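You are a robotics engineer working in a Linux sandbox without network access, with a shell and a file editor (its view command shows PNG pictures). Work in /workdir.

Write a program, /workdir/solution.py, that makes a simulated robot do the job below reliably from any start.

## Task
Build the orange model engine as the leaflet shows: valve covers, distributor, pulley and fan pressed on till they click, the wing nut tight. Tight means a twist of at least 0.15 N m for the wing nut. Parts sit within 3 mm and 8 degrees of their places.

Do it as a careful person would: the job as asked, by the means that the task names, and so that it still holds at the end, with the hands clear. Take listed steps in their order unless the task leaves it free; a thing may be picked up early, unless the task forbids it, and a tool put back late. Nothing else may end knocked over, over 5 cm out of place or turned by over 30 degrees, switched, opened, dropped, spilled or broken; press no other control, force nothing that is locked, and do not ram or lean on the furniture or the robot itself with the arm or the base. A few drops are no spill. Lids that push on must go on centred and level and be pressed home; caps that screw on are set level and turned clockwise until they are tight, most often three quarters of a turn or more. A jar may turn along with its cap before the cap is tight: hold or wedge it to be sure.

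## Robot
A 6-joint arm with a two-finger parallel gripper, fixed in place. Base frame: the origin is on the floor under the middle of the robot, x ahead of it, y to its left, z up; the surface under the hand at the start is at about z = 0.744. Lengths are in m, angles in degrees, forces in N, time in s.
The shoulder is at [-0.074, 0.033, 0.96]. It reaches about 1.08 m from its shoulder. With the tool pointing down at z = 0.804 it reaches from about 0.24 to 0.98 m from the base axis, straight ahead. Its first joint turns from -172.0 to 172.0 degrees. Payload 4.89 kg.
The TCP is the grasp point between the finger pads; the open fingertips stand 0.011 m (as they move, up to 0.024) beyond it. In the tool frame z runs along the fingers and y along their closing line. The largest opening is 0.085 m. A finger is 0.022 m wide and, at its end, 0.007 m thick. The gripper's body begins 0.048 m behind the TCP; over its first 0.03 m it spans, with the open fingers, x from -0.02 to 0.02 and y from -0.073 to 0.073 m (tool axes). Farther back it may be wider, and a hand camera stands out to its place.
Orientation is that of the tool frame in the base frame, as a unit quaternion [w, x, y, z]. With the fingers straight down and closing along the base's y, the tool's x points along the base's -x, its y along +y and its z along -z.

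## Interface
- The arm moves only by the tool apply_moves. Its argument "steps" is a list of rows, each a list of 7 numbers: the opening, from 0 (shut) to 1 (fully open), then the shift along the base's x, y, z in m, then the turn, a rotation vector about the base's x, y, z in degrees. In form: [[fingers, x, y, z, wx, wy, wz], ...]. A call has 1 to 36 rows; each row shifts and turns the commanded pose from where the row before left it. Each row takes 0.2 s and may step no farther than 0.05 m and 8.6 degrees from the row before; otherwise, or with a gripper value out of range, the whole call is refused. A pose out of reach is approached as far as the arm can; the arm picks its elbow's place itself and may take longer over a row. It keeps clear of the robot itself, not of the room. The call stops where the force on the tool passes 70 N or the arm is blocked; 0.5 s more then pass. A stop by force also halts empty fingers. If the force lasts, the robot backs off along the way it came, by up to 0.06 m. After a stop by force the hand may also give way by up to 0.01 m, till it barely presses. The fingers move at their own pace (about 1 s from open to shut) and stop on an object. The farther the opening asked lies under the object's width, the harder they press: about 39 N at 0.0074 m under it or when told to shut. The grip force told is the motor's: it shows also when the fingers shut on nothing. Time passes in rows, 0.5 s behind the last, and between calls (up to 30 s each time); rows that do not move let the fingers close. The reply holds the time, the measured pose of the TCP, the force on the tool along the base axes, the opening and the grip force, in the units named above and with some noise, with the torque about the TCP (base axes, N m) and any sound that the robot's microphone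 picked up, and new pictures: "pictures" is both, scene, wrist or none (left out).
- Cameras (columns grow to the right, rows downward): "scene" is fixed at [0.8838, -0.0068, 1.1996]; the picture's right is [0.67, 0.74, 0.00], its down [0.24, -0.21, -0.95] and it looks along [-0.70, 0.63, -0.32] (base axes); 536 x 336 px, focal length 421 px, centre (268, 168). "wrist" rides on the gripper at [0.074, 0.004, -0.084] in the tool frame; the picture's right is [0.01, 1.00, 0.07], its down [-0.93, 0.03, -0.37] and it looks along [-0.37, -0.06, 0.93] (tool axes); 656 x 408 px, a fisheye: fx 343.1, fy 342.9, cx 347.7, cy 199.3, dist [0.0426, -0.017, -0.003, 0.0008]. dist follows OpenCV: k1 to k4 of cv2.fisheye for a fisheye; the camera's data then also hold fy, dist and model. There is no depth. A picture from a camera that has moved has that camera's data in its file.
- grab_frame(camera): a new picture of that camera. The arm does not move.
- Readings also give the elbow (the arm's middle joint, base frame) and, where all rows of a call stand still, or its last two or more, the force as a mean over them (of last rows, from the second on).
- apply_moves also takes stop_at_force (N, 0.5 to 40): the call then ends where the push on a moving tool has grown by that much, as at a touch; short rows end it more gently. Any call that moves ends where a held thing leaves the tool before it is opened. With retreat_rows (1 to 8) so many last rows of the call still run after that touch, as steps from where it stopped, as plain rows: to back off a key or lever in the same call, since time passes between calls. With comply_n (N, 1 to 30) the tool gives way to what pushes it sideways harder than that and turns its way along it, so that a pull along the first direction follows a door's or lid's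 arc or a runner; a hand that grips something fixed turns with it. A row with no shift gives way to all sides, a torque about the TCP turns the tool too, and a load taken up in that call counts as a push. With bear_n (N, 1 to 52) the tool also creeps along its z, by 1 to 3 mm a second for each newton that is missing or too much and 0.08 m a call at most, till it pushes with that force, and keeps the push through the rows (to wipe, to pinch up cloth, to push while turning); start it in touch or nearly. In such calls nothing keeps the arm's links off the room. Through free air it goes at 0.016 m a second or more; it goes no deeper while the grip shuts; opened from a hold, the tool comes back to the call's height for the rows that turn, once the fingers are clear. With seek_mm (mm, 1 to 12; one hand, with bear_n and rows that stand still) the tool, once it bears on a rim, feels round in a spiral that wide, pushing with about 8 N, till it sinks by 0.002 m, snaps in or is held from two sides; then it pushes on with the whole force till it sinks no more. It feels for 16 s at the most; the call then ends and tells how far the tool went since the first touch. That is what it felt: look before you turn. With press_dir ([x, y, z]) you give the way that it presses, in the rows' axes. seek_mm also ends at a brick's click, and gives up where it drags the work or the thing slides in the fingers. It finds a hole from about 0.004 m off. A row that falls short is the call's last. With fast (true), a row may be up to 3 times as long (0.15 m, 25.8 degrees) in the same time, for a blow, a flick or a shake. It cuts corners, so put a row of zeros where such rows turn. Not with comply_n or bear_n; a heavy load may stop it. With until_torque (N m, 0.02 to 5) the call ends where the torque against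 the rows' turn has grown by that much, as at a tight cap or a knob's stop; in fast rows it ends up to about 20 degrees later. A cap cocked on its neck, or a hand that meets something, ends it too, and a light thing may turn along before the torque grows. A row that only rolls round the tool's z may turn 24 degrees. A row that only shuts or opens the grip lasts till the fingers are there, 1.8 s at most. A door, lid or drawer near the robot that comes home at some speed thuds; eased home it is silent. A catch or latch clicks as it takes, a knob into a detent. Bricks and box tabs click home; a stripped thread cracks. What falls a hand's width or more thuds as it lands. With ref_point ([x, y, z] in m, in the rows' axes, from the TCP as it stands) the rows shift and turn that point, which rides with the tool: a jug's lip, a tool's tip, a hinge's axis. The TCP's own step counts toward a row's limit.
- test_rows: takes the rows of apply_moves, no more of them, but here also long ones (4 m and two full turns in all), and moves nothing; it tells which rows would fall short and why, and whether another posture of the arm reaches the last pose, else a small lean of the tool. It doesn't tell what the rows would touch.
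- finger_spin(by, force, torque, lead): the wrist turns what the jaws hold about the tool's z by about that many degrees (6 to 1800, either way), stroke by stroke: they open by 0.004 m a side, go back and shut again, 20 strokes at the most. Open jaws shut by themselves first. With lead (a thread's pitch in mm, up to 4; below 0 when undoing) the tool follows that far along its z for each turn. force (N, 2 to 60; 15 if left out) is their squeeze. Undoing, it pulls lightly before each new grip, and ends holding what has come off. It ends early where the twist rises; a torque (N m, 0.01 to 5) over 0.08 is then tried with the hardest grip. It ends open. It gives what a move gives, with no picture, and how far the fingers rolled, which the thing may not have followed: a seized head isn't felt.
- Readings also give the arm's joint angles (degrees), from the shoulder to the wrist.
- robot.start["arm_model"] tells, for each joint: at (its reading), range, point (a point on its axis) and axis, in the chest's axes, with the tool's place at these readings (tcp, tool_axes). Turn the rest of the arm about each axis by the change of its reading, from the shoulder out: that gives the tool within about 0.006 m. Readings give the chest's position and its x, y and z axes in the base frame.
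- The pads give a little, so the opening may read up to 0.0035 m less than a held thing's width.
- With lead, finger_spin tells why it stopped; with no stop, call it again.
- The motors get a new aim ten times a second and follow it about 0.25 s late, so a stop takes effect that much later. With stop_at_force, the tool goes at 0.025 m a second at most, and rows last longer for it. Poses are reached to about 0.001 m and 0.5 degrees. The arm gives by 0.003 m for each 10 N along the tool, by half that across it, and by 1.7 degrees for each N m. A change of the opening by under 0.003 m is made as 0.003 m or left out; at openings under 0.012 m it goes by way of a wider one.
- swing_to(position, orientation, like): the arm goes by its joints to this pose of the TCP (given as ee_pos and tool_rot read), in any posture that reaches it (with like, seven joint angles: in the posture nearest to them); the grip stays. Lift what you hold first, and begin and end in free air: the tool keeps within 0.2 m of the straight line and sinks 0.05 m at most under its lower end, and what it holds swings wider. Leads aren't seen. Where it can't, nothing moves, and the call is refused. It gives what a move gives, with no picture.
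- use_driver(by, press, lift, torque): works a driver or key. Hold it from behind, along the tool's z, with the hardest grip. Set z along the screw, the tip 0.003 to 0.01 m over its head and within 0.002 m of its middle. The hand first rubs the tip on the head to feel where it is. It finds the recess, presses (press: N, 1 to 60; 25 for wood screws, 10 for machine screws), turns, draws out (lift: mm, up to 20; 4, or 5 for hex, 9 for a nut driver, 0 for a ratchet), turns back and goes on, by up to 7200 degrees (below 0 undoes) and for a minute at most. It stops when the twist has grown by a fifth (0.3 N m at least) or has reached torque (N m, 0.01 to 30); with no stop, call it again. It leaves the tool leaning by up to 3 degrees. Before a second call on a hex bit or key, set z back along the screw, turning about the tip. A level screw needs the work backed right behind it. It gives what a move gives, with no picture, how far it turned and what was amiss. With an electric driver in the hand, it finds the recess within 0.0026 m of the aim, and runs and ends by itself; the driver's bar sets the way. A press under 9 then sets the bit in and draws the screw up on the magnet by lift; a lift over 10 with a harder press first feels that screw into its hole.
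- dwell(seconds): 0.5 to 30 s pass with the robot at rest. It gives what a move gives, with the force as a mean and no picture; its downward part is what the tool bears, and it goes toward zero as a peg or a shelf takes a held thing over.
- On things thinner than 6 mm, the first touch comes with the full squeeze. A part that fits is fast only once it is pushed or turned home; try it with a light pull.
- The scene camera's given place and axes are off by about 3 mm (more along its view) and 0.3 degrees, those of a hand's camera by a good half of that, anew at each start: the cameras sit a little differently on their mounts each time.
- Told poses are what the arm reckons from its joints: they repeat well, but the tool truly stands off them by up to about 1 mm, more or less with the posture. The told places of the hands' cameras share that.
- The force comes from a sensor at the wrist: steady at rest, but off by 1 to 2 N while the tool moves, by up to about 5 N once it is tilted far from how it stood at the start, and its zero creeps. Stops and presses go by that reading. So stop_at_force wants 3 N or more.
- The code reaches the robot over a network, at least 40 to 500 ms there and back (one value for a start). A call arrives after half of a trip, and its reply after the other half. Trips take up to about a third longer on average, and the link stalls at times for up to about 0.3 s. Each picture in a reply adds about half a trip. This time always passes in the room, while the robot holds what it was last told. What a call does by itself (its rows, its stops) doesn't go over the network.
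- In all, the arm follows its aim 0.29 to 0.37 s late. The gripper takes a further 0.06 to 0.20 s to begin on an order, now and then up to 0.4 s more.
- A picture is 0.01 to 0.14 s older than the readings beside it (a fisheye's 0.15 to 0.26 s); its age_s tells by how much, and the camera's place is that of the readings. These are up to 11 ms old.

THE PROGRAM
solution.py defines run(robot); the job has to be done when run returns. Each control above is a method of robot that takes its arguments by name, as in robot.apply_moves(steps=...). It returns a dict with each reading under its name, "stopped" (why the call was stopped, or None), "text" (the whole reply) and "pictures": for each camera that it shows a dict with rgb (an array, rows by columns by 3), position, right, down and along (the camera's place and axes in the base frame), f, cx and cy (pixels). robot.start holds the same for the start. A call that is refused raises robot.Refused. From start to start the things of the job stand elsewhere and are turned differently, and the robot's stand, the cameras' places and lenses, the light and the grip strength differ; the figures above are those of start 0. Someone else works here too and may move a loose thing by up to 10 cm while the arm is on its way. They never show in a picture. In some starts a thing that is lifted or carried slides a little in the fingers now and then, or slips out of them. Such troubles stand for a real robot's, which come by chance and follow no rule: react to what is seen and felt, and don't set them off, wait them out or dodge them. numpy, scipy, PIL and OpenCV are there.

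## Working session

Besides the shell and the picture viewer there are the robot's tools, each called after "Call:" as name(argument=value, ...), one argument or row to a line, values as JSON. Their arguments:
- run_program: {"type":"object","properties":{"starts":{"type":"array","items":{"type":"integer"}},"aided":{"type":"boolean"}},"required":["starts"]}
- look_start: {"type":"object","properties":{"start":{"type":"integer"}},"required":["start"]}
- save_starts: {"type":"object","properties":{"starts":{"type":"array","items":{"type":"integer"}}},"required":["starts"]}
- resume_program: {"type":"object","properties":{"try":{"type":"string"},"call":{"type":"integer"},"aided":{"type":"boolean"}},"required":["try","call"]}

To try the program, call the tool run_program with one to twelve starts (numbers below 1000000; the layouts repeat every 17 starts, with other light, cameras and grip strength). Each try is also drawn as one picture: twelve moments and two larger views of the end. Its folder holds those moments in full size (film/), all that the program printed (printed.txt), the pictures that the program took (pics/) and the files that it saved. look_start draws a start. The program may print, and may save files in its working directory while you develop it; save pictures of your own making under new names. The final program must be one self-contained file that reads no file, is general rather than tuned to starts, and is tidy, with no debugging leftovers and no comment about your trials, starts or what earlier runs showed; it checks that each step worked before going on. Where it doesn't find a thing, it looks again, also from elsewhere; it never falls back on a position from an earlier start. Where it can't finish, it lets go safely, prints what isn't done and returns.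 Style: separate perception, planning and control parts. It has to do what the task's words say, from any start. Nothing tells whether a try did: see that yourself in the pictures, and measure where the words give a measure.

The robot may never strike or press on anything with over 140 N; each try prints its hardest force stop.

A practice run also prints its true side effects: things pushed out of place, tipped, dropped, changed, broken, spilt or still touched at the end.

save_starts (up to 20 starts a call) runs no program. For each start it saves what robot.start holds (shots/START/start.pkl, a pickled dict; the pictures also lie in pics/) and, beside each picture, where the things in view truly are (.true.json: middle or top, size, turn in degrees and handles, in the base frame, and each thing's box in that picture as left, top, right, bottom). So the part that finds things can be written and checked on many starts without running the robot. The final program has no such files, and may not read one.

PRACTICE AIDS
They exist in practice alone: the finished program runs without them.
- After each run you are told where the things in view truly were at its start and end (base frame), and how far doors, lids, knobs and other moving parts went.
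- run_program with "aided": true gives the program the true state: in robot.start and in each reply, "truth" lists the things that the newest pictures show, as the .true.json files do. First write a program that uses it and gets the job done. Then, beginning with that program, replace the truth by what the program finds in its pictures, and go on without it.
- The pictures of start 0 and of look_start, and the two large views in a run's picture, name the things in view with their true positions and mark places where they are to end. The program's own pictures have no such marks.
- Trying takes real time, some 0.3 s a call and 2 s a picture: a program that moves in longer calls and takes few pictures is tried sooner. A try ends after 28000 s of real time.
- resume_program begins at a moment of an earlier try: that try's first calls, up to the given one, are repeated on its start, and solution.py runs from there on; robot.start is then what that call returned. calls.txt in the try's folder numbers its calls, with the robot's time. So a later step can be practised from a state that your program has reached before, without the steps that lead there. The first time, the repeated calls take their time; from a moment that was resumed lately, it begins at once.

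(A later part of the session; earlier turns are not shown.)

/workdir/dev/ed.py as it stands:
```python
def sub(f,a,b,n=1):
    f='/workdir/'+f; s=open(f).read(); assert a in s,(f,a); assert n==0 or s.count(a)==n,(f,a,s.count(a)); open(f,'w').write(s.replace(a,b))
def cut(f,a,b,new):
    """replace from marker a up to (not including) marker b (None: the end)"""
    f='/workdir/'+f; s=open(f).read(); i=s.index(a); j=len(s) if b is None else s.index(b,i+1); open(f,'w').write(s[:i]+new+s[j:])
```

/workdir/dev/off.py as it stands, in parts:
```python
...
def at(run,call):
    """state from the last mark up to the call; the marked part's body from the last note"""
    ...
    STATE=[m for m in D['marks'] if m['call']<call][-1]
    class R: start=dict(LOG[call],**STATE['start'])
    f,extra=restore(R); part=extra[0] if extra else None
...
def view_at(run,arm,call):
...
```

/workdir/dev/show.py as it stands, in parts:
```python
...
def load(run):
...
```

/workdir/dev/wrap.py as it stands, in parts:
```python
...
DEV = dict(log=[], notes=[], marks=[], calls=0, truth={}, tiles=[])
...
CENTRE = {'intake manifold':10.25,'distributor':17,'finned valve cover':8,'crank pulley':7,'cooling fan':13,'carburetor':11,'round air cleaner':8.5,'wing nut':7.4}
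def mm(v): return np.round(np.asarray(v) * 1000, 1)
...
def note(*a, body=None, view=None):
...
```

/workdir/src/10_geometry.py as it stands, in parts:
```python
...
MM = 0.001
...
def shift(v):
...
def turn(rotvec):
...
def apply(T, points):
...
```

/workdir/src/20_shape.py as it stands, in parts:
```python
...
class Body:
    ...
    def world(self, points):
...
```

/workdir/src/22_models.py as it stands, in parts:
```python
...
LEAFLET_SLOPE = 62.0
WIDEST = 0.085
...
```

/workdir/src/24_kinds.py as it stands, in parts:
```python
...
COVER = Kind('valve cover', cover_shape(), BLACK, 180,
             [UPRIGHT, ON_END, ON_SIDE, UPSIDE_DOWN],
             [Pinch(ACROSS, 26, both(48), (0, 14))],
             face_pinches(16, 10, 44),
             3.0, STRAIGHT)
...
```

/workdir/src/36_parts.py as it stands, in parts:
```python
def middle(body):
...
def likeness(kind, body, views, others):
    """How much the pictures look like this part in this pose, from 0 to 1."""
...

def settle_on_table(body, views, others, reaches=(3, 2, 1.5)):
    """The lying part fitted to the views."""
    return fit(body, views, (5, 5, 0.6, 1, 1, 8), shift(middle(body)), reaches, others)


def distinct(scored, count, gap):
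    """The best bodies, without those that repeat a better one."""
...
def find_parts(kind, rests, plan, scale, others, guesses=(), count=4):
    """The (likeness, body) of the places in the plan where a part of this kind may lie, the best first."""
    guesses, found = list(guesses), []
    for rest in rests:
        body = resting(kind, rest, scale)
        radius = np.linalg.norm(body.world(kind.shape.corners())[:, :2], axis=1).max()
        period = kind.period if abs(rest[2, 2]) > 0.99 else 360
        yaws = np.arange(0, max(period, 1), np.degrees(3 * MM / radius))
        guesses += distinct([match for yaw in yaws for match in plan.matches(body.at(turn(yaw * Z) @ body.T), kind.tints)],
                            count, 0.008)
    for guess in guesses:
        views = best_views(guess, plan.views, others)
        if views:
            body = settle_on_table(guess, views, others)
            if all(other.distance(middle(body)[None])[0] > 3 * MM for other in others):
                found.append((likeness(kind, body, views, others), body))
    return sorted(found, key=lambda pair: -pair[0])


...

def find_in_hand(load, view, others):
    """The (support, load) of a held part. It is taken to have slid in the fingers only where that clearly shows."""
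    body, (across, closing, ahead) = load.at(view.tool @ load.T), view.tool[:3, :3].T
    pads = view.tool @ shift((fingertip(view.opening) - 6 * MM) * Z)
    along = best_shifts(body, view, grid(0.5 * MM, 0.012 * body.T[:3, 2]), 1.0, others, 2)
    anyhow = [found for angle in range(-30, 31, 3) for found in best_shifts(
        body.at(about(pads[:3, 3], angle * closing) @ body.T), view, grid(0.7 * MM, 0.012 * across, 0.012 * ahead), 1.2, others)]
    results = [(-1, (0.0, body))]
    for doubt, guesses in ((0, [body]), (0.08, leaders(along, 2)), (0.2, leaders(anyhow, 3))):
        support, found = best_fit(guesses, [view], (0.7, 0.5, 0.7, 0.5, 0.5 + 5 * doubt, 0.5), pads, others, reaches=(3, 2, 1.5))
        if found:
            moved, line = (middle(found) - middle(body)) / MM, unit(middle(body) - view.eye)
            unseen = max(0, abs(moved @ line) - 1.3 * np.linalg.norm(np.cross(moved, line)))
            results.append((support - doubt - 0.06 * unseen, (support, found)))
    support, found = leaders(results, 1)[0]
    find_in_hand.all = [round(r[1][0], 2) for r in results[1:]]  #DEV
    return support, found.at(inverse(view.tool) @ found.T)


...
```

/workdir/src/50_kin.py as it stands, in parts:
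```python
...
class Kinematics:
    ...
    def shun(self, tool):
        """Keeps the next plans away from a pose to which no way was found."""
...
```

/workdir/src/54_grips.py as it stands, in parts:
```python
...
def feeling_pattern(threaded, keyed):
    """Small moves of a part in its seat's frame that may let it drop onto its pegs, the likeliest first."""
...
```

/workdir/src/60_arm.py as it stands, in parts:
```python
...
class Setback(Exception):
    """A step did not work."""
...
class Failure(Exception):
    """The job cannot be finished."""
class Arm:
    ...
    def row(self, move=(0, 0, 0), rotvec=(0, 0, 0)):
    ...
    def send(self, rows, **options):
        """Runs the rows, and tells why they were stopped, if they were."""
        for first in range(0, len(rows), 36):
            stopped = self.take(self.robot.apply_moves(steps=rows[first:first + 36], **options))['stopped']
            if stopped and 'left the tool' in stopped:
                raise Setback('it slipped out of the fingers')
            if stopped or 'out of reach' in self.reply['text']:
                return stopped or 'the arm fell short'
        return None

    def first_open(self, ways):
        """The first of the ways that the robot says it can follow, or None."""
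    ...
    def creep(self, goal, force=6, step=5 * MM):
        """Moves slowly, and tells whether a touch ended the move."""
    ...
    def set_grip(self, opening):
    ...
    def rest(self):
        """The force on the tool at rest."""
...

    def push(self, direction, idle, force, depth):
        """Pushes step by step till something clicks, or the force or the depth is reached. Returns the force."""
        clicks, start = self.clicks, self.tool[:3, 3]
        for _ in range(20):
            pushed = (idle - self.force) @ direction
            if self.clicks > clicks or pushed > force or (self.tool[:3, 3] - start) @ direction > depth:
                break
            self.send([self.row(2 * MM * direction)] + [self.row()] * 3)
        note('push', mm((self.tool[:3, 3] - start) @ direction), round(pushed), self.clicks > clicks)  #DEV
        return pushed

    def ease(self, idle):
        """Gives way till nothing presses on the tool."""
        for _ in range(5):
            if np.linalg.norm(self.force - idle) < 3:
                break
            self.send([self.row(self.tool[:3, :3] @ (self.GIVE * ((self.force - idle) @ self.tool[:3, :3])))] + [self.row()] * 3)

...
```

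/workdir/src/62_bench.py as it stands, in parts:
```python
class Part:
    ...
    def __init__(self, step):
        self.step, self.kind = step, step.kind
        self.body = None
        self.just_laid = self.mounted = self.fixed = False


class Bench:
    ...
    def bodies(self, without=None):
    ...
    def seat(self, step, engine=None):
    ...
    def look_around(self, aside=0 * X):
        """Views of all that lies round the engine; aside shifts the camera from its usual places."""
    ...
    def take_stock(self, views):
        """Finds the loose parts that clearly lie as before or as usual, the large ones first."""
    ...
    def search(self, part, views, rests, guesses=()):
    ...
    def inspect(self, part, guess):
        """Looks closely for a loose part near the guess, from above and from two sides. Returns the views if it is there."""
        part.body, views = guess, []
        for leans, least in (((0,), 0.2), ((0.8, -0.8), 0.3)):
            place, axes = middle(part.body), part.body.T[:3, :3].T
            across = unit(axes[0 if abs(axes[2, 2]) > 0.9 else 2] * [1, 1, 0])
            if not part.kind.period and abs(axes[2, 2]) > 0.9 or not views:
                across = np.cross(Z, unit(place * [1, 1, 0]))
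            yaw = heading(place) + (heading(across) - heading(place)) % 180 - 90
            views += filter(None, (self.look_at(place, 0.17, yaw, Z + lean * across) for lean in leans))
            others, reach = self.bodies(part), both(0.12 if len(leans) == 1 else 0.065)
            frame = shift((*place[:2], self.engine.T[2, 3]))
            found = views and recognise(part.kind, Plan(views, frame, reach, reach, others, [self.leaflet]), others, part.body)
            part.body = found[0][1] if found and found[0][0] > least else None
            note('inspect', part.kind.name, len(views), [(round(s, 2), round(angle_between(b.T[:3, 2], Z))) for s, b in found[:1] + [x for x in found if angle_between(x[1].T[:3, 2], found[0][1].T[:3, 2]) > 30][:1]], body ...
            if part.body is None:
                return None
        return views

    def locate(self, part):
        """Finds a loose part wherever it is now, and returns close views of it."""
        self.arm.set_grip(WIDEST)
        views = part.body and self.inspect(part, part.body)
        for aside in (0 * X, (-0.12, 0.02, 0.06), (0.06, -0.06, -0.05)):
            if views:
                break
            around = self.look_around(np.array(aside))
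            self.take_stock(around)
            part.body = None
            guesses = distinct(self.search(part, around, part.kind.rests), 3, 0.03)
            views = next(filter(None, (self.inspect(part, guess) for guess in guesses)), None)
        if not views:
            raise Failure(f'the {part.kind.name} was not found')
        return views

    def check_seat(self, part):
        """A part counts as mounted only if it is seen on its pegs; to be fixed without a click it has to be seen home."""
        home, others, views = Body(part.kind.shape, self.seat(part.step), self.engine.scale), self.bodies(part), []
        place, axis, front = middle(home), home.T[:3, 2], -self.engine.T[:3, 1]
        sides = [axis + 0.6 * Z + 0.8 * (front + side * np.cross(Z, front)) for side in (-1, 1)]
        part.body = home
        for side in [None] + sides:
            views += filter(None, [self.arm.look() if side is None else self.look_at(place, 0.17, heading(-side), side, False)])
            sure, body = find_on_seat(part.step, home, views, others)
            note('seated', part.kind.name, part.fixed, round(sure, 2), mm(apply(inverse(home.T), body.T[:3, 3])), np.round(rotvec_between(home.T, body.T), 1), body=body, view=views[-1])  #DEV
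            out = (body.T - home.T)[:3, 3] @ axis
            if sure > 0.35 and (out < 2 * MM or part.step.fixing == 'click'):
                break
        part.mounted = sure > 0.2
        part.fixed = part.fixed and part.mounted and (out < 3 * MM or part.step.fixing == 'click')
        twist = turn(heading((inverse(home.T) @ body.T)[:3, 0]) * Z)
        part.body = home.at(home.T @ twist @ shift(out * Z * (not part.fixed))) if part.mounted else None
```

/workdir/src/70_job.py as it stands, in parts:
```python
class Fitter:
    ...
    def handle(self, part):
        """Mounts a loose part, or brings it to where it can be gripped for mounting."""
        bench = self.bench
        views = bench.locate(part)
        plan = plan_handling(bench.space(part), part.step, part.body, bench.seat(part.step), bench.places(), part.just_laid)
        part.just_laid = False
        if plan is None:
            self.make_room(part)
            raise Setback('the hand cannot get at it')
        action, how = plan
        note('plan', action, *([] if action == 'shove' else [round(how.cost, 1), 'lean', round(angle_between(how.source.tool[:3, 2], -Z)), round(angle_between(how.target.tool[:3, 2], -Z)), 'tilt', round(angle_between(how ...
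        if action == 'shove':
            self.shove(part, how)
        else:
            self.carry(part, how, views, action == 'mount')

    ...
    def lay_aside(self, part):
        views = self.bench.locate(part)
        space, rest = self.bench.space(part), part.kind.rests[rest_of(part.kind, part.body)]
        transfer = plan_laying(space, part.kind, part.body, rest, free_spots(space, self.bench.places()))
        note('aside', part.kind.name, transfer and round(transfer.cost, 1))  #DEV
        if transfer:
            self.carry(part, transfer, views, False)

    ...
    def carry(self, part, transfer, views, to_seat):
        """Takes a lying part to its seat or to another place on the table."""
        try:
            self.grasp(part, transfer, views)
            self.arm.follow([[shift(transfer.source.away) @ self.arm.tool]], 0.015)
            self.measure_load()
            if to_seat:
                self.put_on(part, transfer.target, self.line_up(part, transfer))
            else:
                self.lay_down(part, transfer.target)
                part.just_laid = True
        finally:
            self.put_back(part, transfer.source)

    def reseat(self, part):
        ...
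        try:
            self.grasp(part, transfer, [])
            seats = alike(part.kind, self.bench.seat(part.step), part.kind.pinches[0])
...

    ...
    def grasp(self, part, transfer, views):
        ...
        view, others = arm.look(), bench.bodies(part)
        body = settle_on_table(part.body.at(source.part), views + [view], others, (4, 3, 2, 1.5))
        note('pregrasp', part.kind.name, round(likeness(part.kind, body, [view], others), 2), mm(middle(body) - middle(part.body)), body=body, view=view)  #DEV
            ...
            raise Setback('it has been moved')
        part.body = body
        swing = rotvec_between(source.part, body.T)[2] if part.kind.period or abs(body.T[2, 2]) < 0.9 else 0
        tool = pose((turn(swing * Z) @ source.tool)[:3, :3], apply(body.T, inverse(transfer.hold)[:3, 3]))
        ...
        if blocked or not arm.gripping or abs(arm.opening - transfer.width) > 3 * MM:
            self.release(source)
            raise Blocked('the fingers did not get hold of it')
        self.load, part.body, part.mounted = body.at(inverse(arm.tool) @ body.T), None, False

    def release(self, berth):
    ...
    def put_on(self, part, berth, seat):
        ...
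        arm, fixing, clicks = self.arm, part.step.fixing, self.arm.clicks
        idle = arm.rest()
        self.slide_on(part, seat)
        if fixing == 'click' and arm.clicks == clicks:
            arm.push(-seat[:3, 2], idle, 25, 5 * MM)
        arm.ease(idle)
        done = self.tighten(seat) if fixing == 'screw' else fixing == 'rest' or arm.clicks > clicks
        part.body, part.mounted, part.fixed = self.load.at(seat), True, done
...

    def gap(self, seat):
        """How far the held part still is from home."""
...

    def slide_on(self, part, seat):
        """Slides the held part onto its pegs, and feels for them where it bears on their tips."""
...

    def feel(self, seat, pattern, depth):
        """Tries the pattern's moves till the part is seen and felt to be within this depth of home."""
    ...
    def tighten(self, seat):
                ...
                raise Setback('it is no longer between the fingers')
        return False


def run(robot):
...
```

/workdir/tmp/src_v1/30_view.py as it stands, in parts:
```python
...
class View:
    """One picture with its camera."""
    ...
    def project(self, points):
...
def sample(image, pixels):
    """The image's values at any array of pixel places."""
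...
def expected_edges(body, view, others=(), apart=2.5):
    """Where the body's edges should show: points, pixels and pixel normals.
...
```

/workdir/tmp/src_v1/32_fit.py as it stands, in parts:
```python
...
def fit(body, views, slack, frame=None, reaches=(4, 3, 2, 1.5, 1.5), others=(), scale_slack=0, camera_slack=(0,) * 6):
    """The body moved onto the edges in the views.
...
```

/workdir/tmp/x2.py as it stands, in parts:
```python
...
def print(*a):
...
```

```bash
cd /workdir && python - <<'E'
import sys; sys.path.insert(0,'dev')
from ed import *
cut('src/60_arm.py','    def push','    def ease','''    def push(self, direction, idle, force, depth):
        """Pushes step by step, giving way sideways, till something clicks or the force or the depth is reached."""
        clicks, start = self.clicks, self.tool[:3, 3]
        for _ in range(20):
            pushed = (idle - self.force) @ direction
            if self.clicks > clicks or pushed > force or (self.tool[:3, 3] - start) @ direction > depth:
                break
            aside = self.GIVE.min() * (self.force - idle + pushed * direction)
            self.send([self.row(2 * MM * direction + aside)] + [self.row()] * 3)
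        note('push', mm((self.tool[:3, 3] - start) @ direction), round(pushed), self.clicks > clicks, self.force - idle + pushed * direction)  #DEV

''')
cut('src/70_job.py','    def slide_on','    def feel','''    def slide_on(self, part, seat, idle):
        """Feels the held part onto its pegs, and then home: a push fit by force, a loose fit by feeling for its dowels."""
        arm, fixing, clicks = self.arm, part.step.fixing, self.arm.clicks
        peg = part.step.peg * MM * self.load.scale
        on = self.feel(seat, feeling_pattern(False, part.kind is COVER), peg - 2 * MM)
        if on and fixing == 'rest':
            on = self.feel(seat, feeling_pattern(True, bool(part.kind.period)), 3 * MM)
        if on and fixing == 'click' and arm.clicks == clicks:
            arm.push(-seat[:3, 2], idle, 25, self.gap(seat) + 4 * MM)
            on = arm.clicks > clicks or self.gap(seat) < 3 * MM
        arm.ease(idle)
        if not on:
            arm.creep(shift((peg + 0.012 - self.gap(seat)) * seat[:3, 2]) @ arm.tool, 25)
            raise Setback('it does not slide on')

''')
sub('src/70_job.py','''        idle = arm.rest()
        self.slide_on(part, seat)
        if fixing == 'click' and arm.clicks == clicks:
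            arm.push(-seat[:3, 2], idle, 25, 5 * MM)
        arm.ease(idle)
''','''        self.slide_on(part, seat, arm.rest())
''')
cut('src/70_job.py','        body = settle_on_table(part.body.at(source.part)','        part.body = body\n','''        sure, body = find_again(part.kind, part.body.at(source.part), view, others)
        note('pregrasp', part.kind.name, round(sure, 2), mm(middle(body) - middle(part.body)), body=body, view=view)  #DEV
        if len(expected_edges(body, view, others)[0]) > 20 and sure < 0.17:
            raise Setback('it has been moved')
''')
sub('src/36_parts.py','def find_in_hand','''def find_again(kind, body, view, others):
    """The (likeness, body) of a part in one more view; it is moved only where that suits the view clearly better."""
    moved = fit(body, [view], (0.5, 0.5, 0.1, 0, 0, 1), shift(middle(body)), (6, 4, 3, 2, 1.5), others)
    kept, better = (likeness(kind, choice, [view], others) for choice in (body, moved))
    return (better, moved) if better > kept + 0.1 else (kept, body)


def find_in_hand''')
sub('src/70_job.py','transfer, views, ','transfer, ',0)
sub('src/70_job.py','transfer, views)','transfer)',0)
sub('src/70_job.py','transfer, [])','transfer)',0)
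sub('src/70_job.py','how, views, ','how, ')
sub('src/70_job.py','views = bench.locate','bench.locate')
sub('src/70_job.py','views = self.bench.locate','self.bench.locate')
cut('src/62_bench.py','    def locate','    def check_seat','''    def locate(self, part):
        """Finds a loose part wherever it is now, and measures how it lies."""
        self.arm.set_grip(WIDEST)
        if part.body and self.inspect(part, part.body):
            return
        for aside in (0 * X, (-0.12, 0.02, 0.06), (0.06, -0.06, -0.05)):
            around = self.look_around(np.array(aside))
            self.take_stock(around)
            part.body = None
            if any(self.inspect(part, guess) for guess in distinct(self.search(part, around, part.kind.rests), 3, 0.03)):
                return
        raise Failure(f'the {part.kind.name} was not found')

''')
sub('src/62_bench.py','''                return None
        return views
''','''                return False
        return True
''')
sub('src/62_bench.py','Returns the views if it is there.','Tells whether it is there.')
sub('tmp/x2.py',',views,',',',0)
sub('src/36_parts.py','''def settle_on_table(body, views, others, reaches=(3, 2, 1.5)):
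    """The lying part fitted to the views."""
    return fit(body, views, (5, 5, 0.6, 1, 1, 8), shift(middle(body)), reaches, others)


''','')
sub('src/36_parts.py','settle_on_table(guess, views, others)','fit(guess, views, (5, 5, 0.6, 1, 1, 8), shift(middle(guess)), (3, 2, 1.5), others)')
E
cat > tmp/t35.py <<'E'
exec(open('dev/off.py').read())
VERBOSE=False
for run in ['026_start30','026_start3','026_start14','019_start7','019_start12','019_start10','018_start0','018_start2']:
    f,b,arm,part=at(run,100); out=[]
    for n in [n for n in D['notes'] if 'pregrasp' in n['text']][:2 if '30' in run else 99]:
        f,b,arm,part=at(run,n['call']-1); v=view_at(run,arm,n['call']); body=part.body
        s,c=find_again(part.kind,body,v,b.bodies(part)); cs=[np.array(t['centre']) for t in LOG[n['call']]['truth'] if t['name']==n['body'][0]]
        e=lambda B:min([np.linalg.norm(B.world(CENTRE[n['body'][0]]*MM*Z)-x) for x in cs]+[1])*1e3
        out.append('%s %.2f %.1f%s'%(part.kind.name.split()[-1][:3],s,e(body),'>%.1f'%e(c) if c is not body else ''))
    print(run,', '.join(out))
E
python tmp/t35.py
```

```text
026_start30 pul 0.41 0.8>0.7, man 0.82 1.5>1.1Traceback (most recent call last):
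  File "/workdir/tmp/t35.py", line 4, in <module>
    f,b,arm,part=at(run,100); out=[]
                 ~~^^^^^^^^^
  File "<string>", line 11, in at
  File "<string>", line 57, in restore
  File "/workdir/src/60_arm.py", line 28, in __init__
    self.take(robot.start)
    ~~~~~~~~~^^^^^^^^^^^^^
  File "/workdir/src/60_arm.py", line 34, in take
    w, x, y, z = reply['tool_rot']
                 ~~~~~^^^^^^^^^^^^
KeyError: 'tool_rot'
```

```bash
cd /workdir && sed -i "s/class R: start=dict(LOG\[call\],/class R: start=dict(LOG[max(c for c in LOG if c<=call and 'tool_rot' in LOG[c])],/" dev/off.py && python tmp/t35.py
```

```text
026_start30 pul 0.41 0.8>0.7, man 0.82 1.5>1.1
026_start3 man 0.88 1.0>1.0, dis 0.51 0.6, cov 0.76 1.0>1.2, cov 0.76 1.4, cov 0.77 1.2, pul 0.71 0.9, fan 0.81 0.6, fan 0.84 0.3, car 0.62 0.4, car 0.85 0.6>0.2, car 0.57 0.2, cle 0.64 0.7, nut 0.68 0.4
026_start14 man 0.77 0.7, dis 0.61 0.6>0.5, cov 0.47 1.0, cov 0.58 0.6, cov 0.73 1.1>1.1, pul 0.56 1.2, fan 0.85 0.8>0.6, fan 0.80 0.6>0.9, car 0.62 1.0, car 0.63 0.8>0.8, car 0.66 0.9>0.9, cle 0.68 0.7>0.9, nut 0.77 0.5>0.8
019_start7 pul 0.60 1.6, man 0.92 1.6>1.5, man 0.81 1.4>1.4, dis 0.55 1.4>1.0, dis 0.71 1.4, cov 0.72 1.7>1.3, cov 0.61 1.8>2.0, cov 0.38 1.7, cov 0.79 1.7>1.9, cov 0.69 1.4>1.1, cov 0.30 0.5>0.9, pul 0.77 1.6>1.5, pul 0.49 1.7, pul 0.68 1.5, fan 0.58 0.8>1.1, fan 0.89 1.7>1.4, fan 0.73 1.2>1.3, car 0.64 1.8>1.3, car 0.76 1.3>1.1, car 0.61 1.0>1.5, car 0.66 1.3>1.6, car 0.70 1.4, cle 0.92 1.4>1.7, cle 0.62 1.3, nut 0.81 1.3>1.0, nut 0.73 1.3
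019_start12 man 0.73 1.5, man 0.90 1.7, man 0.73 1.1, dis 0.55 1.0>0.6, dis 0.05 1.2, dis 0.75 1.2>1.4, dis 0.78 1.1>1.2, cov 0.67 0.5, cov 0.77 0.8>0.5, cov 0.70 0.8, cov 0.68 0.9>1.2, cov 0.50 0.8>0.5, cov 0.41 1.3, cov 0.76 0.8>1.3, pul 0.57 1.1>0.7, pul 0.63 1.2>1.6, fan 0.76 1.1>1.2, fan 0.56 0.9>0.8, fan 0.80 1.3, car 0.59 0.6>0.9, car 0.69 1000.0>1000.0, car 0.78 1.5>1.2, car 0.69 1.7, car 0.64 0.8, car 0.60 1.3, cle 0.47 1.1, cle 0.79 0.9>1.0, cle 0.66 1000.0>1000.0, nut 0.39 1000.0>1000.0, nut 0.82 1000.0>1000.0, nut 0.78 1000.0>1000.0
019_start10 man 0.74 1.1, man 0.64 5.5, man 0.65 5.0>5.0, man 0.54 1.2, man 0.38 0.9, man 0.81 1.0>0.9, man 0.76 1.0, dis 0.57 1.1>1.1, dis 0.46 1.2, dis 0.56 0.8, cov 0.70 1.0>1.0, cov 0.88 1000.0>1000.0, cov 0.69 1.0, cov 0.43 0.6, cov 0.52 1.2, cov 0.57 1.0>0.9, cov 0.79 0.9, pul 0.71 1.0, pul 0.56 1.6, fan 0.69 0.7>0.5, fan 0.53 1.2, fan 0.66 0.8>1.2, fan 0.81 0.8>0.8, car 0.59 1.5, car 0.56 1000.0>1000.0, car 0.50 1.1>1.2, car 0.53 1.4, cle 0.43 0.9, cle 0.59 1.0, cle 0.59 1000.0, nut 0.69 0.8>1.0, nut 0.68 1.3, nut 0.63 1.4, nut 0.74 1.4>1.5, nut 0.65 1.6
018_start0 man 0.74 0.9, dis 0.56 1.5>1.8, dis 0.58 1.0>1.4, cov 0.48 1.3, cov 0.36 0.5>0.7, pul 0.86 0.7, fan 0.85 1.4, car 0.60 1.3, cle 0.77 1.6, nut 0.73 1.6>1.7
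018_start2 man 0.80 0.5>0.7, dis 0.61 1.4>1.3, cov 0.55 1.3, cov 0.67 0.7, cov 0.68 1.0, pul 0.69 1.0, fan 0.70 1.5, car 0.63 0.9>0.9, cle 0.75 1.4>1.4, nut 0.60 1.0, nut 0.62 1.3, nut 0.66 1.5, nut 0.64 1.6, nut 0.69 1.5, nut 0.69 1.4, nut 0.73 1.5, nut 0.63 1.6, nut 0.69 1.3>1.3, nut 0.74 1.4, nut 0.64 1.5, nut 0.65 1.4, nut 0.62 1.5, nut 0.72 1.5>1.5, nut 0.65 1.5, nut 0.68 1.5, nut 0.64 1.4, nut 0.68 1.5, nut 0.69 1.6, nut 0.70 1.5, nut 0.71 1.5, nut 0.76 1.5>1.5, nut 0.69 1.5, nut 0.68 1.4>1.3
```

```bash
cd /workdir && python - <<'E'
import sys; sys.path.insert(0,'dev')
from ed import *
sub('src/70_job.py','''        if len(expected_edges(body, view, others)[0]) > 20 and sure < 0.17:
            raise''','''        confirmed = np.linalg.norm(middle(part.body) - part.missed_at) < 3 * MM
        if len(expected_edges(body, view, others)[0]) > 20 and sure < 0.17 and not confirmed:
            part.missed_at = middle(part.body)
            raise''')
sub('src/70_job.py','''            self.release(source)
''','''            arm.kinematics.shun(source.tool)
            self.release(source)
''')
sub('src/62_bench.py','''        self.body = None
        self.just''','''        self.body = None
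        self.missed_at = np.inf
        self.just''')
E
cat > tmp/t36.py <<'E'
exec(open('dev/off.py').read())
tiles=[]
for run in ['026_start30','026_start3','026_start14','026_start6','026_start9','026_start15','019_start7','019_start12','018_start0']:
    f,b,arm,part=at(run,100); e=LOG[0]['pictures']['scene']
    v=View(dict(e,rgb=np.array(Image.open('runs/%s/pics/000_scene.png'%run).convert('RGB'))))
    c=[k for k in sorted(LOG) if LOG[k].get('pictures')][1]; w=view_at(run,arm,c)
    x,y=np.meshgrid(np.linspace(-.56,0,420),np.linspace(.305,0,230)); P=apply(b.leaflet.T@turn(LEAFLET_SLOPE*X),np.stack([x,y,0*x],-1))
    tiles.append(sample(v.rgb,v.project(P))[...,::-1].astype(np.uint8))
cv2.imwrite('tmp/a.png',np.vstack([np.hstack(tiles[i:i+3]) for i in (0,3,6)]))
E
python tmp/t36.py
```

```text
(no output)
```

View /workdir/tmp/a.png

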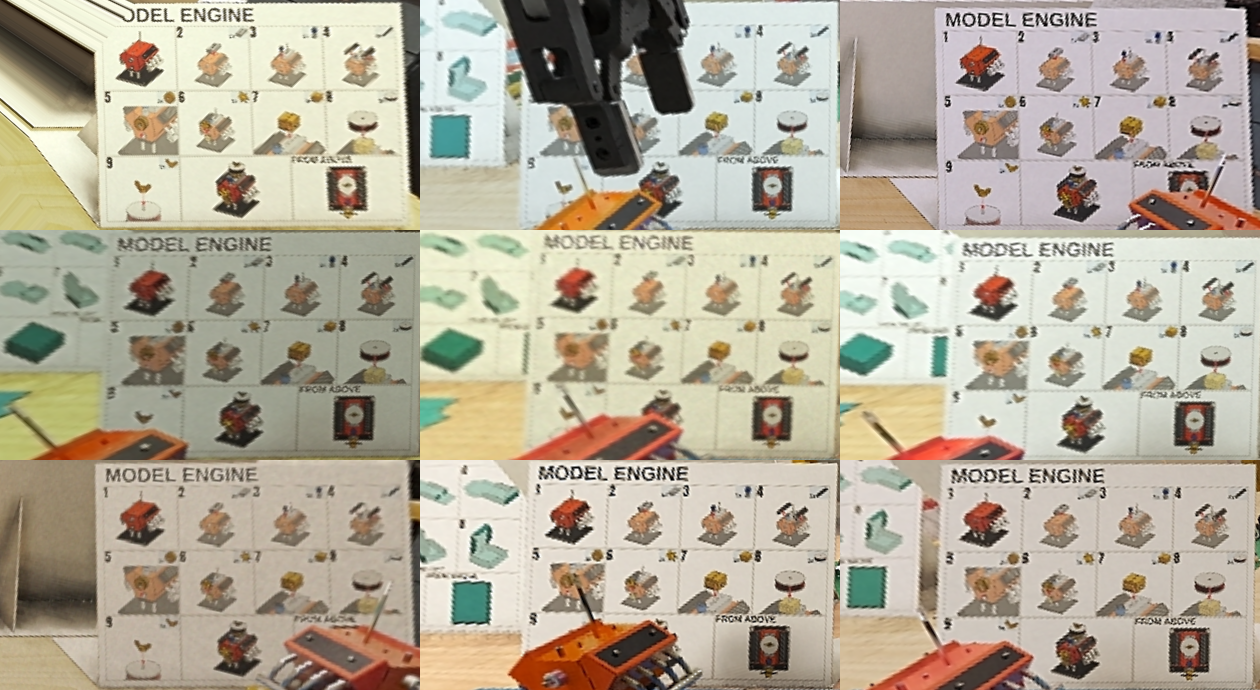

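```bash
cd /workdir && ls && wc -l src/*.py && cat dev/build.py
```

```text
dev
pics
runs
shots
solution.py
src
start0
tmp
    60 src/10_geometry.py
   190 src/20_shape.py
    80 src/22_models.py
   149 src/24_kinds.py
   138 src/30_view.py
    92 src/32_fit.py
    94 src/33_plan.py
    70 src/34_engine.py
   128 src/36_parts.py
    81 src/50_kin.py
   104 src/52_space.py
   312 src/54_grips.py
   134 src/60_arm.py
   168 src/62_bench.py
   308 src/70_job.py
  2108 total
# build.py [final] [-v] [resume RUN CALL FILE]
import sys,glob,pickle,base64,zlib,re
a=sys.argv[1:]
s=''.join(open(f).read() for f in sorted(glob.glob('/workdir/src/*.py')))
if 'final' in a: s=''.join(l for l in s.splitlines(True) if not l.rstrip().endswith('#DEV'))
else:
    s+=open('/workdir/dev/wrap.py').read()+'VERBOSE=%s\nSTATE=None\n'%('-v' in a)
    if 'resume' in a:
        run,call,f=a[a.index('resume')+1:][:3]
        m=[m for m in pickle.load(open('/workdir/runs/%s/dev.pkl'%run,'rb'))['marks'] if m['call']==int(call)][-1]
        s+='STATE=pickle.loads(zlib.decompress(base64.b64decode(%r)))\n'%base64.b64encode(zlib.compress(pickle.dumps(m)))+open(f).read()
    if 'extra' in a: s+=open(a[a.index('extra')+1]).read()
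compile(s,'solution.py','exec'); open('/workdir/solution.py','w').write(s); print(len(s.splitlines()),'lines')
```

```bash
cd /workdir && cat src/70_job.py
```

```text
class Fitter:
    """Takes the parts from the table and puts them on the engine."""

    ATTEMPTS = 24
    PITCH = 0.8 * MM
    TIGHT = 0.3   # N m

    def __init__(self, arm, bench):
        self.arm, self.bench = arm, bench
        self.load = None   # the held part, in the tool's frame
        self.unsure = False

    def attempt(self, action, part):
        """Tries one action on a part. After an unforeseen touch, it looks anew where the loose parts lie."""
        mark(self, part)  #DEV
        try:
            if self.unsure:
                self.bench.take_stock(self.bench.look_around())
                self.unsure = False
            action(part)
        except Setback as setback:
            note('SETBACK', part.kind.name, setback)  #DEV
            print(f'{part.kind.name}: {setback}')
            self.unsure |= isinstance(setback, Blocked)

    def install(self, part):
        self.arm.kinematics.shunned.clear()
        for _ in range(self.ATTEMPTS):
            if not part.fixed:
                fix = self.press if part.step.fixing == 'click' else self.reseat
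                self.attempt(fix if part.mounted else self.handle, part)
        if not part.fixed:
            raise Failure(f'the {part.kind.name} does not go on')

    def handle(self, part):
        """Mounts a loose part, or brings it to where it can be gripped for mounting."""
        bench = self.bench
        bench.locate(part)
        plan = plan_handling(bench.space(part), part.step, part.body, bench.seat(part.step), bench.places(), part.just_laid)
        part.just_laid = False
        if plan is None:
            self.make_room(part)
            raise Setback('the hand cannot get at it')
        action, how = plan
        note('plan', action, *([] if action == 'shove' else [round(how.cost, 1), 'lean', round(angle_between(how.source.tool[:3, 2], -Z)), round(angle_between(how.target.tool[:3, 2], -Z)), 'tilt', round(angle_between(how.target.part[:3, 2], Z))]))  #DEV
        if action == 'shove':
            self.shove(part, how)
        else:
            self.carry(part, how, action == 'mount')

    def make_room(self, part):
        """Lays the nearest other loose part aside."""
        near = [(-gap(other.body, part.body, 0.07), other) for other in self.bench.parts
                if other is not part and other.body and not other.mounted]
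        for other in leaders([pair for pair in near if pair[0] > -0.07], 1):
            self.lay_aside(other)

    def clear_alley(self):
        """Fetches what lies behind the engine while the bare block still leaves room for the hand."""
        for part in self.bench.parts:
            for _ in range(3):
                if part.body and behind_engine(self.bench.engine, part.body):
                    self.attempt(self.lay_aside, part)

    def lay_aside(self, part):
        self.bench.locate(part)
        space, rest = self.bench.space(part), part.kind.rests[rest_of(part.kind, part.body)]
        transfer = plan_laying(space, part.kind, part.body, rest, free_spots(space, self.bench.places()))
        note('aside', part.kind.name, transfer and round(transfer.cost, 1))  #DEV
        if transfer:
            self.carry(part, transfer, False)

    def shove(self, part, shove):
        arm, over = self.arm, shift(0.04 * Z)
        self.bench.travel(over @ shove.tool, grip=0.0)
        if not arm.creep(shove.tool):
            arm.creep(shift(shove.stroke) @ shove.tool)
            part.body = part.body.at(shift((arm.tool - shove.tool)[:3, 3] * [1, 1, 0]) @ part.body.T)
        arm.follow([[shift(-3 * MM * unit(shove.stroke)) @ arm.tool], [over @ arm.tool]], 0.01)

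    def carry(self, part, transfer, to_seat):
        """Takes a lying part to its seat or to another place on the table."""
        try:
            self.grasp(part, transfer)
            self.arm.follow([[shift(transfer.source.away) @ self.arm.tool]], 0.015)
            self.measure_load()
            if to_seat:
                self.put_on(part, transfer.target, self.line_up(part, transfer))
            else:
                self.lay_down(part, transfer.target)
                part.just_laid = True
        finally:
            self.put_back(part, transfer.source)

    def reseat(self, part):
        """Grips a part that sits on the stud but is not home, and puts it on anew."""
        transfer = plan_regrip(self.bench.space(part), part.kind, part.body)
        if transfer is None:
            raise Setback('the hand cannot get at it')
        try:
            self.grasp(part, transfer)
            seats = alike(part.kind, self.bench.seat(part.step), part.kind.pinches[0])
            seat = min(seats, key=lambda T: np.linalg.norm(rotvec_between(T, transfer.target.part)))
            if part.step.fixing == 'screw':
                seat = seat @ turn(rotvec_between(seat, transfer.target.part)[2] * Z)
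            self.put_on(part, transfer.target, seat)
        except Setback:
            self.release(transfer.target)
            self.bench.check_seat(part)
            raise

    def put_back(self, part, berth):
        """After a setback: puts back what is still held, or notes where it was lost."""
        arm, bench = self.arm, self.bench
        try:
            if self.load:
                arm.rest()
            if self.load and arm.gripping:
                self.lay_down(part, berth)
        finally:
            if self.load:
                place, seat = middle(self.load.at(arm.tool @ self.load.T)), bench.seat(part.step)
                lying = resting(part.kind, part.kind.rests[0], self.load.scale)
                part.body = lying.at(shift((*place[:2], bench.engine.T[2, 3])) @ lying.T)
                self.release(berth._replace(away=0.03 * Z))
                if np.linalg.norm(apply(inverse(seat), place)[:2]) < 0.01:
                    bench.check_seat(part)

    def grasp(self, part, transfer):
        arm, bench, source = self.arm, self.bench, transfer.source
        bench.travel(shift(source.away) @ source.tool, grip=source.opening)
        view, others = arm.look(), bench.bodies(part)
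        sure, body = find_again(part.kind, part.body.at(source.part), view, others)
        note('pregrasp', part.kind.name, round(sure, 2), mm(middle(body) - middle(part.body)), body=body, view=view)  #DEV
        confirmed = np.linalg.norm(middle(part.body) - part.missed_at) < 3 * MM
        if len(expected_edges(body, view, others)[0]) > 20 and sure < 0.17 and not confirmed:
            part.missed_at = middle(part.body)
            raise Setback('it has been moved')
        part.body = body
        swing = rotvec_between(source.part, body.T)[2] if part.kind.period or abs(body.T[2, 2]) < 0.9 else 0
        tool = pose((turn(swing * Z) @ source.tool)[:3, :3], apply(body.T, inverse(transfer.hold)[:3, 3]))
        blocked = arm.creep(tool) and np.linalg.norm(arm.tool[:3, 3] - tool[:3, 3]) > 2 * MM
        if not blocked:
            arm.set_grip(0.0)
        note('grip', blocked, mm(arm.tool[:3, 3] - tool[:3, 3]), mm(transfer.width), mm(arm.opening), arm.reply['grasp_force'], arm.force)  #DEV
        if blocked or not arm.gripping or abs(arm.opening - transfer.width) > 3 * MM:
            arm.kinematics.shun(source.tool)
            self.release(source)
            raise Blocked('the fingers did not get hold of it')
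        self.load, part.body, part.mounted = body.at(inverse(arm.tool) @ body.T), None, False

    def release(self, berth):
        self.load = None
        self.arm.set_grip(berth.opening)
        self.arm.follow([[shift(berth.away) @ self.arm.tool]], 0.01)

    def lay_down(self, part, berth):
        arm, tool = self.arm, berth.part @ inverse(self.load.T)
        if self.bench.space().room_along([tool], berth.opening) < -1 * MM:
            tool = berth.tool
        self.bench.travel(shift(berth.away) @ tool, self.load)
        if not arm.creep(shift(2 * MM * Z) @ tool, 5, 3 * MM):
            arm.creep(shift(-2 * MM * Z) @ tool, 3, 1 * MM)
        note('laid', mm(arm.tool[:3, 3] - tool[:3, 3]))  #DEV
        if arm.tool[2, 3] - tool[2, 3] > 8 * MM:
            arm.follow([[shift(berth.away) @ tool]], 0.01)
            raise Blocked('something lies where it was to go')
        part.body = self.load.at(arm.tool @ self.load.T)
        self.release(berth)

    def measure_load(self):
        """Looks how the part lies in the fingers, and returns the view."""
        view = self.arm.look()
        if not self.arm.gripping:
            raise Setback('it slipped out of the fingers')
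        support, load = find_in_hand(self.load, view, [])
        note('load', _name(load).split()[-1], find_in_hand.all, mm(middle(load) - middle(self.load)), np.round(rotvec_between(self.load.T, load.T), 1), body=load.at(view.tool @ load.T), view=view)  #DEV
        if support > 0.25:
            self.load = load
        return view

    def line_up(self, part, transfer):
        """Brings the held part over its pegs, and returns the pose in which it would be home."""
        arm, bench, step = self.arm, self.bench, part.step
        twist = inverse(bench.seat(step)) @ transfer.target.part
        off = shift((step.peg + 5) * MM * bench.engine.scale * Z)
        bench.travel(transfer.target.part @ off @ shift(0.01 * Z) @ inverse(self.load.T), self.load)
        view = self.measure_load()
        others = bench.bodies()[1:] + [self.load.at(view.tool @ self.load.T)]
        engine = fit(bench.engine, [view], (1, 1, 0.5, 0.15, 0.15, 0.3), shift(bench.seat(step)[:3, 3]), others=others)
        note('engine', round(edge_support(engine, view, others)[0], 2), mm(apply(inverse(bench.seat(step)), bench.seat(step, engine)[:3, 3])), np.round(rotvec_between(bench.engine.T, engine.T), 2), body=engine, view=view)  #DEV
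        seat = bench.seat(step, engine) @ twist
        arm.creep(seat @ off @ inverse(self.load.T))
        return seat

    def put_on(self, part, berth, seat):
        """Slides the held part on, fixes it as far as the grip allows, lets go and checks it."""
        mark(self, part, berth, seat)  #DEV
        arm, fixing, clicks = self.arm, part.step.fixing, self.arm.clicks
        self.slide_on(part, seat, arm.rest())
        done = self.tighten(seat) if fixing == 'screw' else fixing == 'rest' or arm.clicks > clicks
        part.body, part.mounted, part.fixed = self.load.at(seat), True, done
        self.release(berth)
        self.bench.check_seat(part)

    def gap(self, seat):
        """How far the held part still is from home."""
        return (inverse(seat) @ self.arm.tool @ self.load.T)[2, 3]

    def slide_on(self, part, seat, idle):
        """Feels the held part onto its pegs, and then home: a push fit by force, a loose fit by feeling for its dowels."""
        arm, fixing, clicks = self.arm, part.step.fixing, self.arm.clicks
        peg = part.step.peg * MM * self.load.scale
        on = self.feel(seat, feeling_pattern(False, part.kind is COVER), peg - 2 * MM)
        if on and fixing == 'rest':
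            on = self.feel(seat, feeling_pattern(True, bool(part.kind.period)), 3 * MM)
        if on and fixing == 'click' and arm.clicks == clicks:
            arm.push(-seat[:3, 2], idle, 25, self.gap(seat) + 4 * MM)
            on = arm.clicks > clicks or self.gap(seat) < 3 * MM
        arm.ease(idle)
        if not on:
            arm.creep(shift((peg + 0.012 - self.gap(seat)) * seat[:3, 2]) @ arm.tool, 25)
            raise Setback('it does not slide on')

    def feel(self, seat, pattern, depth):
        """Tries the pattern's moves till the part is seen and felt to be within this depth of home."""
        for count, move in enumerate(pattern, 1):
            if self.gap(seat) < depth:
                break
            self.peck(seat @ move)
            if self.gap(seat) < depth or count % 7 == 2:
                self.measure_load()
        return self.gap(seat) < depth

    def peck(self, seat):
        arm, gap = self.arm, self.gap(seat)
        up = shift(1.5 * MM * seat[:3, 2]) @ arm.tool
        arm.send(arm.rows([up, seat @ shift((gap + 1.5 * MM) * Z) @ inverse(self.load.T)]))
        arm.creep(seat @ shift(-4 * MM * Z) @ inverse(self.load.T), 6, 2 * MM)
        note('peck', mm((inverse(seat) @ arm.tool @ self.load.T)[:3, 3]), seat[:3, :3].T @ arm.force, bool(arm.reply['stopped']), arm.reply.get('heard'))  #DEV

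    def press(self, part):
        """Presses a part that sits on its pegs with the shut fingertips, till it clicks."""
        arm, axis, clicks = self.arm, self.bench.seat(part.step)[:3, 2], self.arm.clicks
        tool = plan_pressing(self.bench.space(part), part.body.at(self.bench.seat(part.step)))
        if tool is None:
            raise Setback('the fingers cannot get at it')
        self.bench.travel(shift(0.02 * axis) @ tool, grip=0.0)
        idle = arm.rest()
        arm.creep(shift(-2 * MM * axis) @ tool, 5, 3 * MM)
        if arm.clicks == clicks:
            arm.push(-axis, idle, 52, 8 * MM)
        arm.ease(idle)
        part.fixed = arm.clicks > clicks
        arm.follow([[shift(0.04 * axis) @ tool]], 0.01)
        arm.set_grip(0.05)
        self.bench.check_seat(part)

    def tighten(self, seat):
        """Turns the held nut clockwise, half a turn with each grip. Tells whether it became tight."""
        arm, start, idle = self.arm, self.arm.tool, self.arm.torque[2]
        centre, room = (start @ self.load.T)[:3, 3], max(self.gap(seat), 0)
        end = 70 - arm.kinematics.solve(start, care=0)[-1]
        angle = sunk = 0.0

        def stroke(degrees, sinking, **options):
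            shares = np.linspace(0, 1, int(abs(degrees) / 7) + 2)[1:]
            poses = [shift(-(sunk + s * sinking) * Z) @ about(centre, -(angle + s * degrees) * Z) @ start for s in shares]
            return arm.send(arm.rows(poses, swing=8.4), **options)

        for _ in range(24):
            sinking = np.clip(self.PITCH * self.load.scale * (end - angle) / 360, 0, room - sunk)
            if end > angle and stroke(end - angle, sinking, until_torque=0.1):
                for _ in range(12):
                    arm.send([arm.row(rotvec=-4 * Z)] + [arm.row()] * 2)
                    note('twist', arm.torque[2], idle, mm(arm.opening), arm.reply.get('heard'))  #DEV
                    if arm.torque[2] - idle > self.TIGHT:
                        return True
            note('screw', mm(self.gap(seat)), arm.force, arm.torque[2], mm(arm.opening), arm.reply.get('heard'))  #DEV
            sunk += sinking
            angle = end + arm.kinematics.solve(arm.tool, care=0)[-1] - 70
            arm.set_grip(0.042)
            stroke(-180 * (angle > end - 45), 0)
            angle -= 180 * (angle > end - 45)
            arm.set_grip(0.0)
            if not arm.gripping:
                raise Setback('it is no longer between the fingers')
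        return False


def run(robot):
    arm = Arm(robot)
    bench = Bench(arm)
    fitter = Fitter(arm, bench)
    try:
        bench.find_engine()
        bench.survey()
        mark(fitter)  #DEV
        fitter.clear_alley()
        for part in bench.parts:
            fitter.install(part)
    except (Failure, Setback, robot.Refused) as reason:
        print(f'Stopped: {reason}.')
    arm.withdraw()
    undone = [part.kind.name for part in bench.parts if not part.fixed]
    print('Not done: ' + ', '.join(undone) if undone else 'The engine is built.')
```

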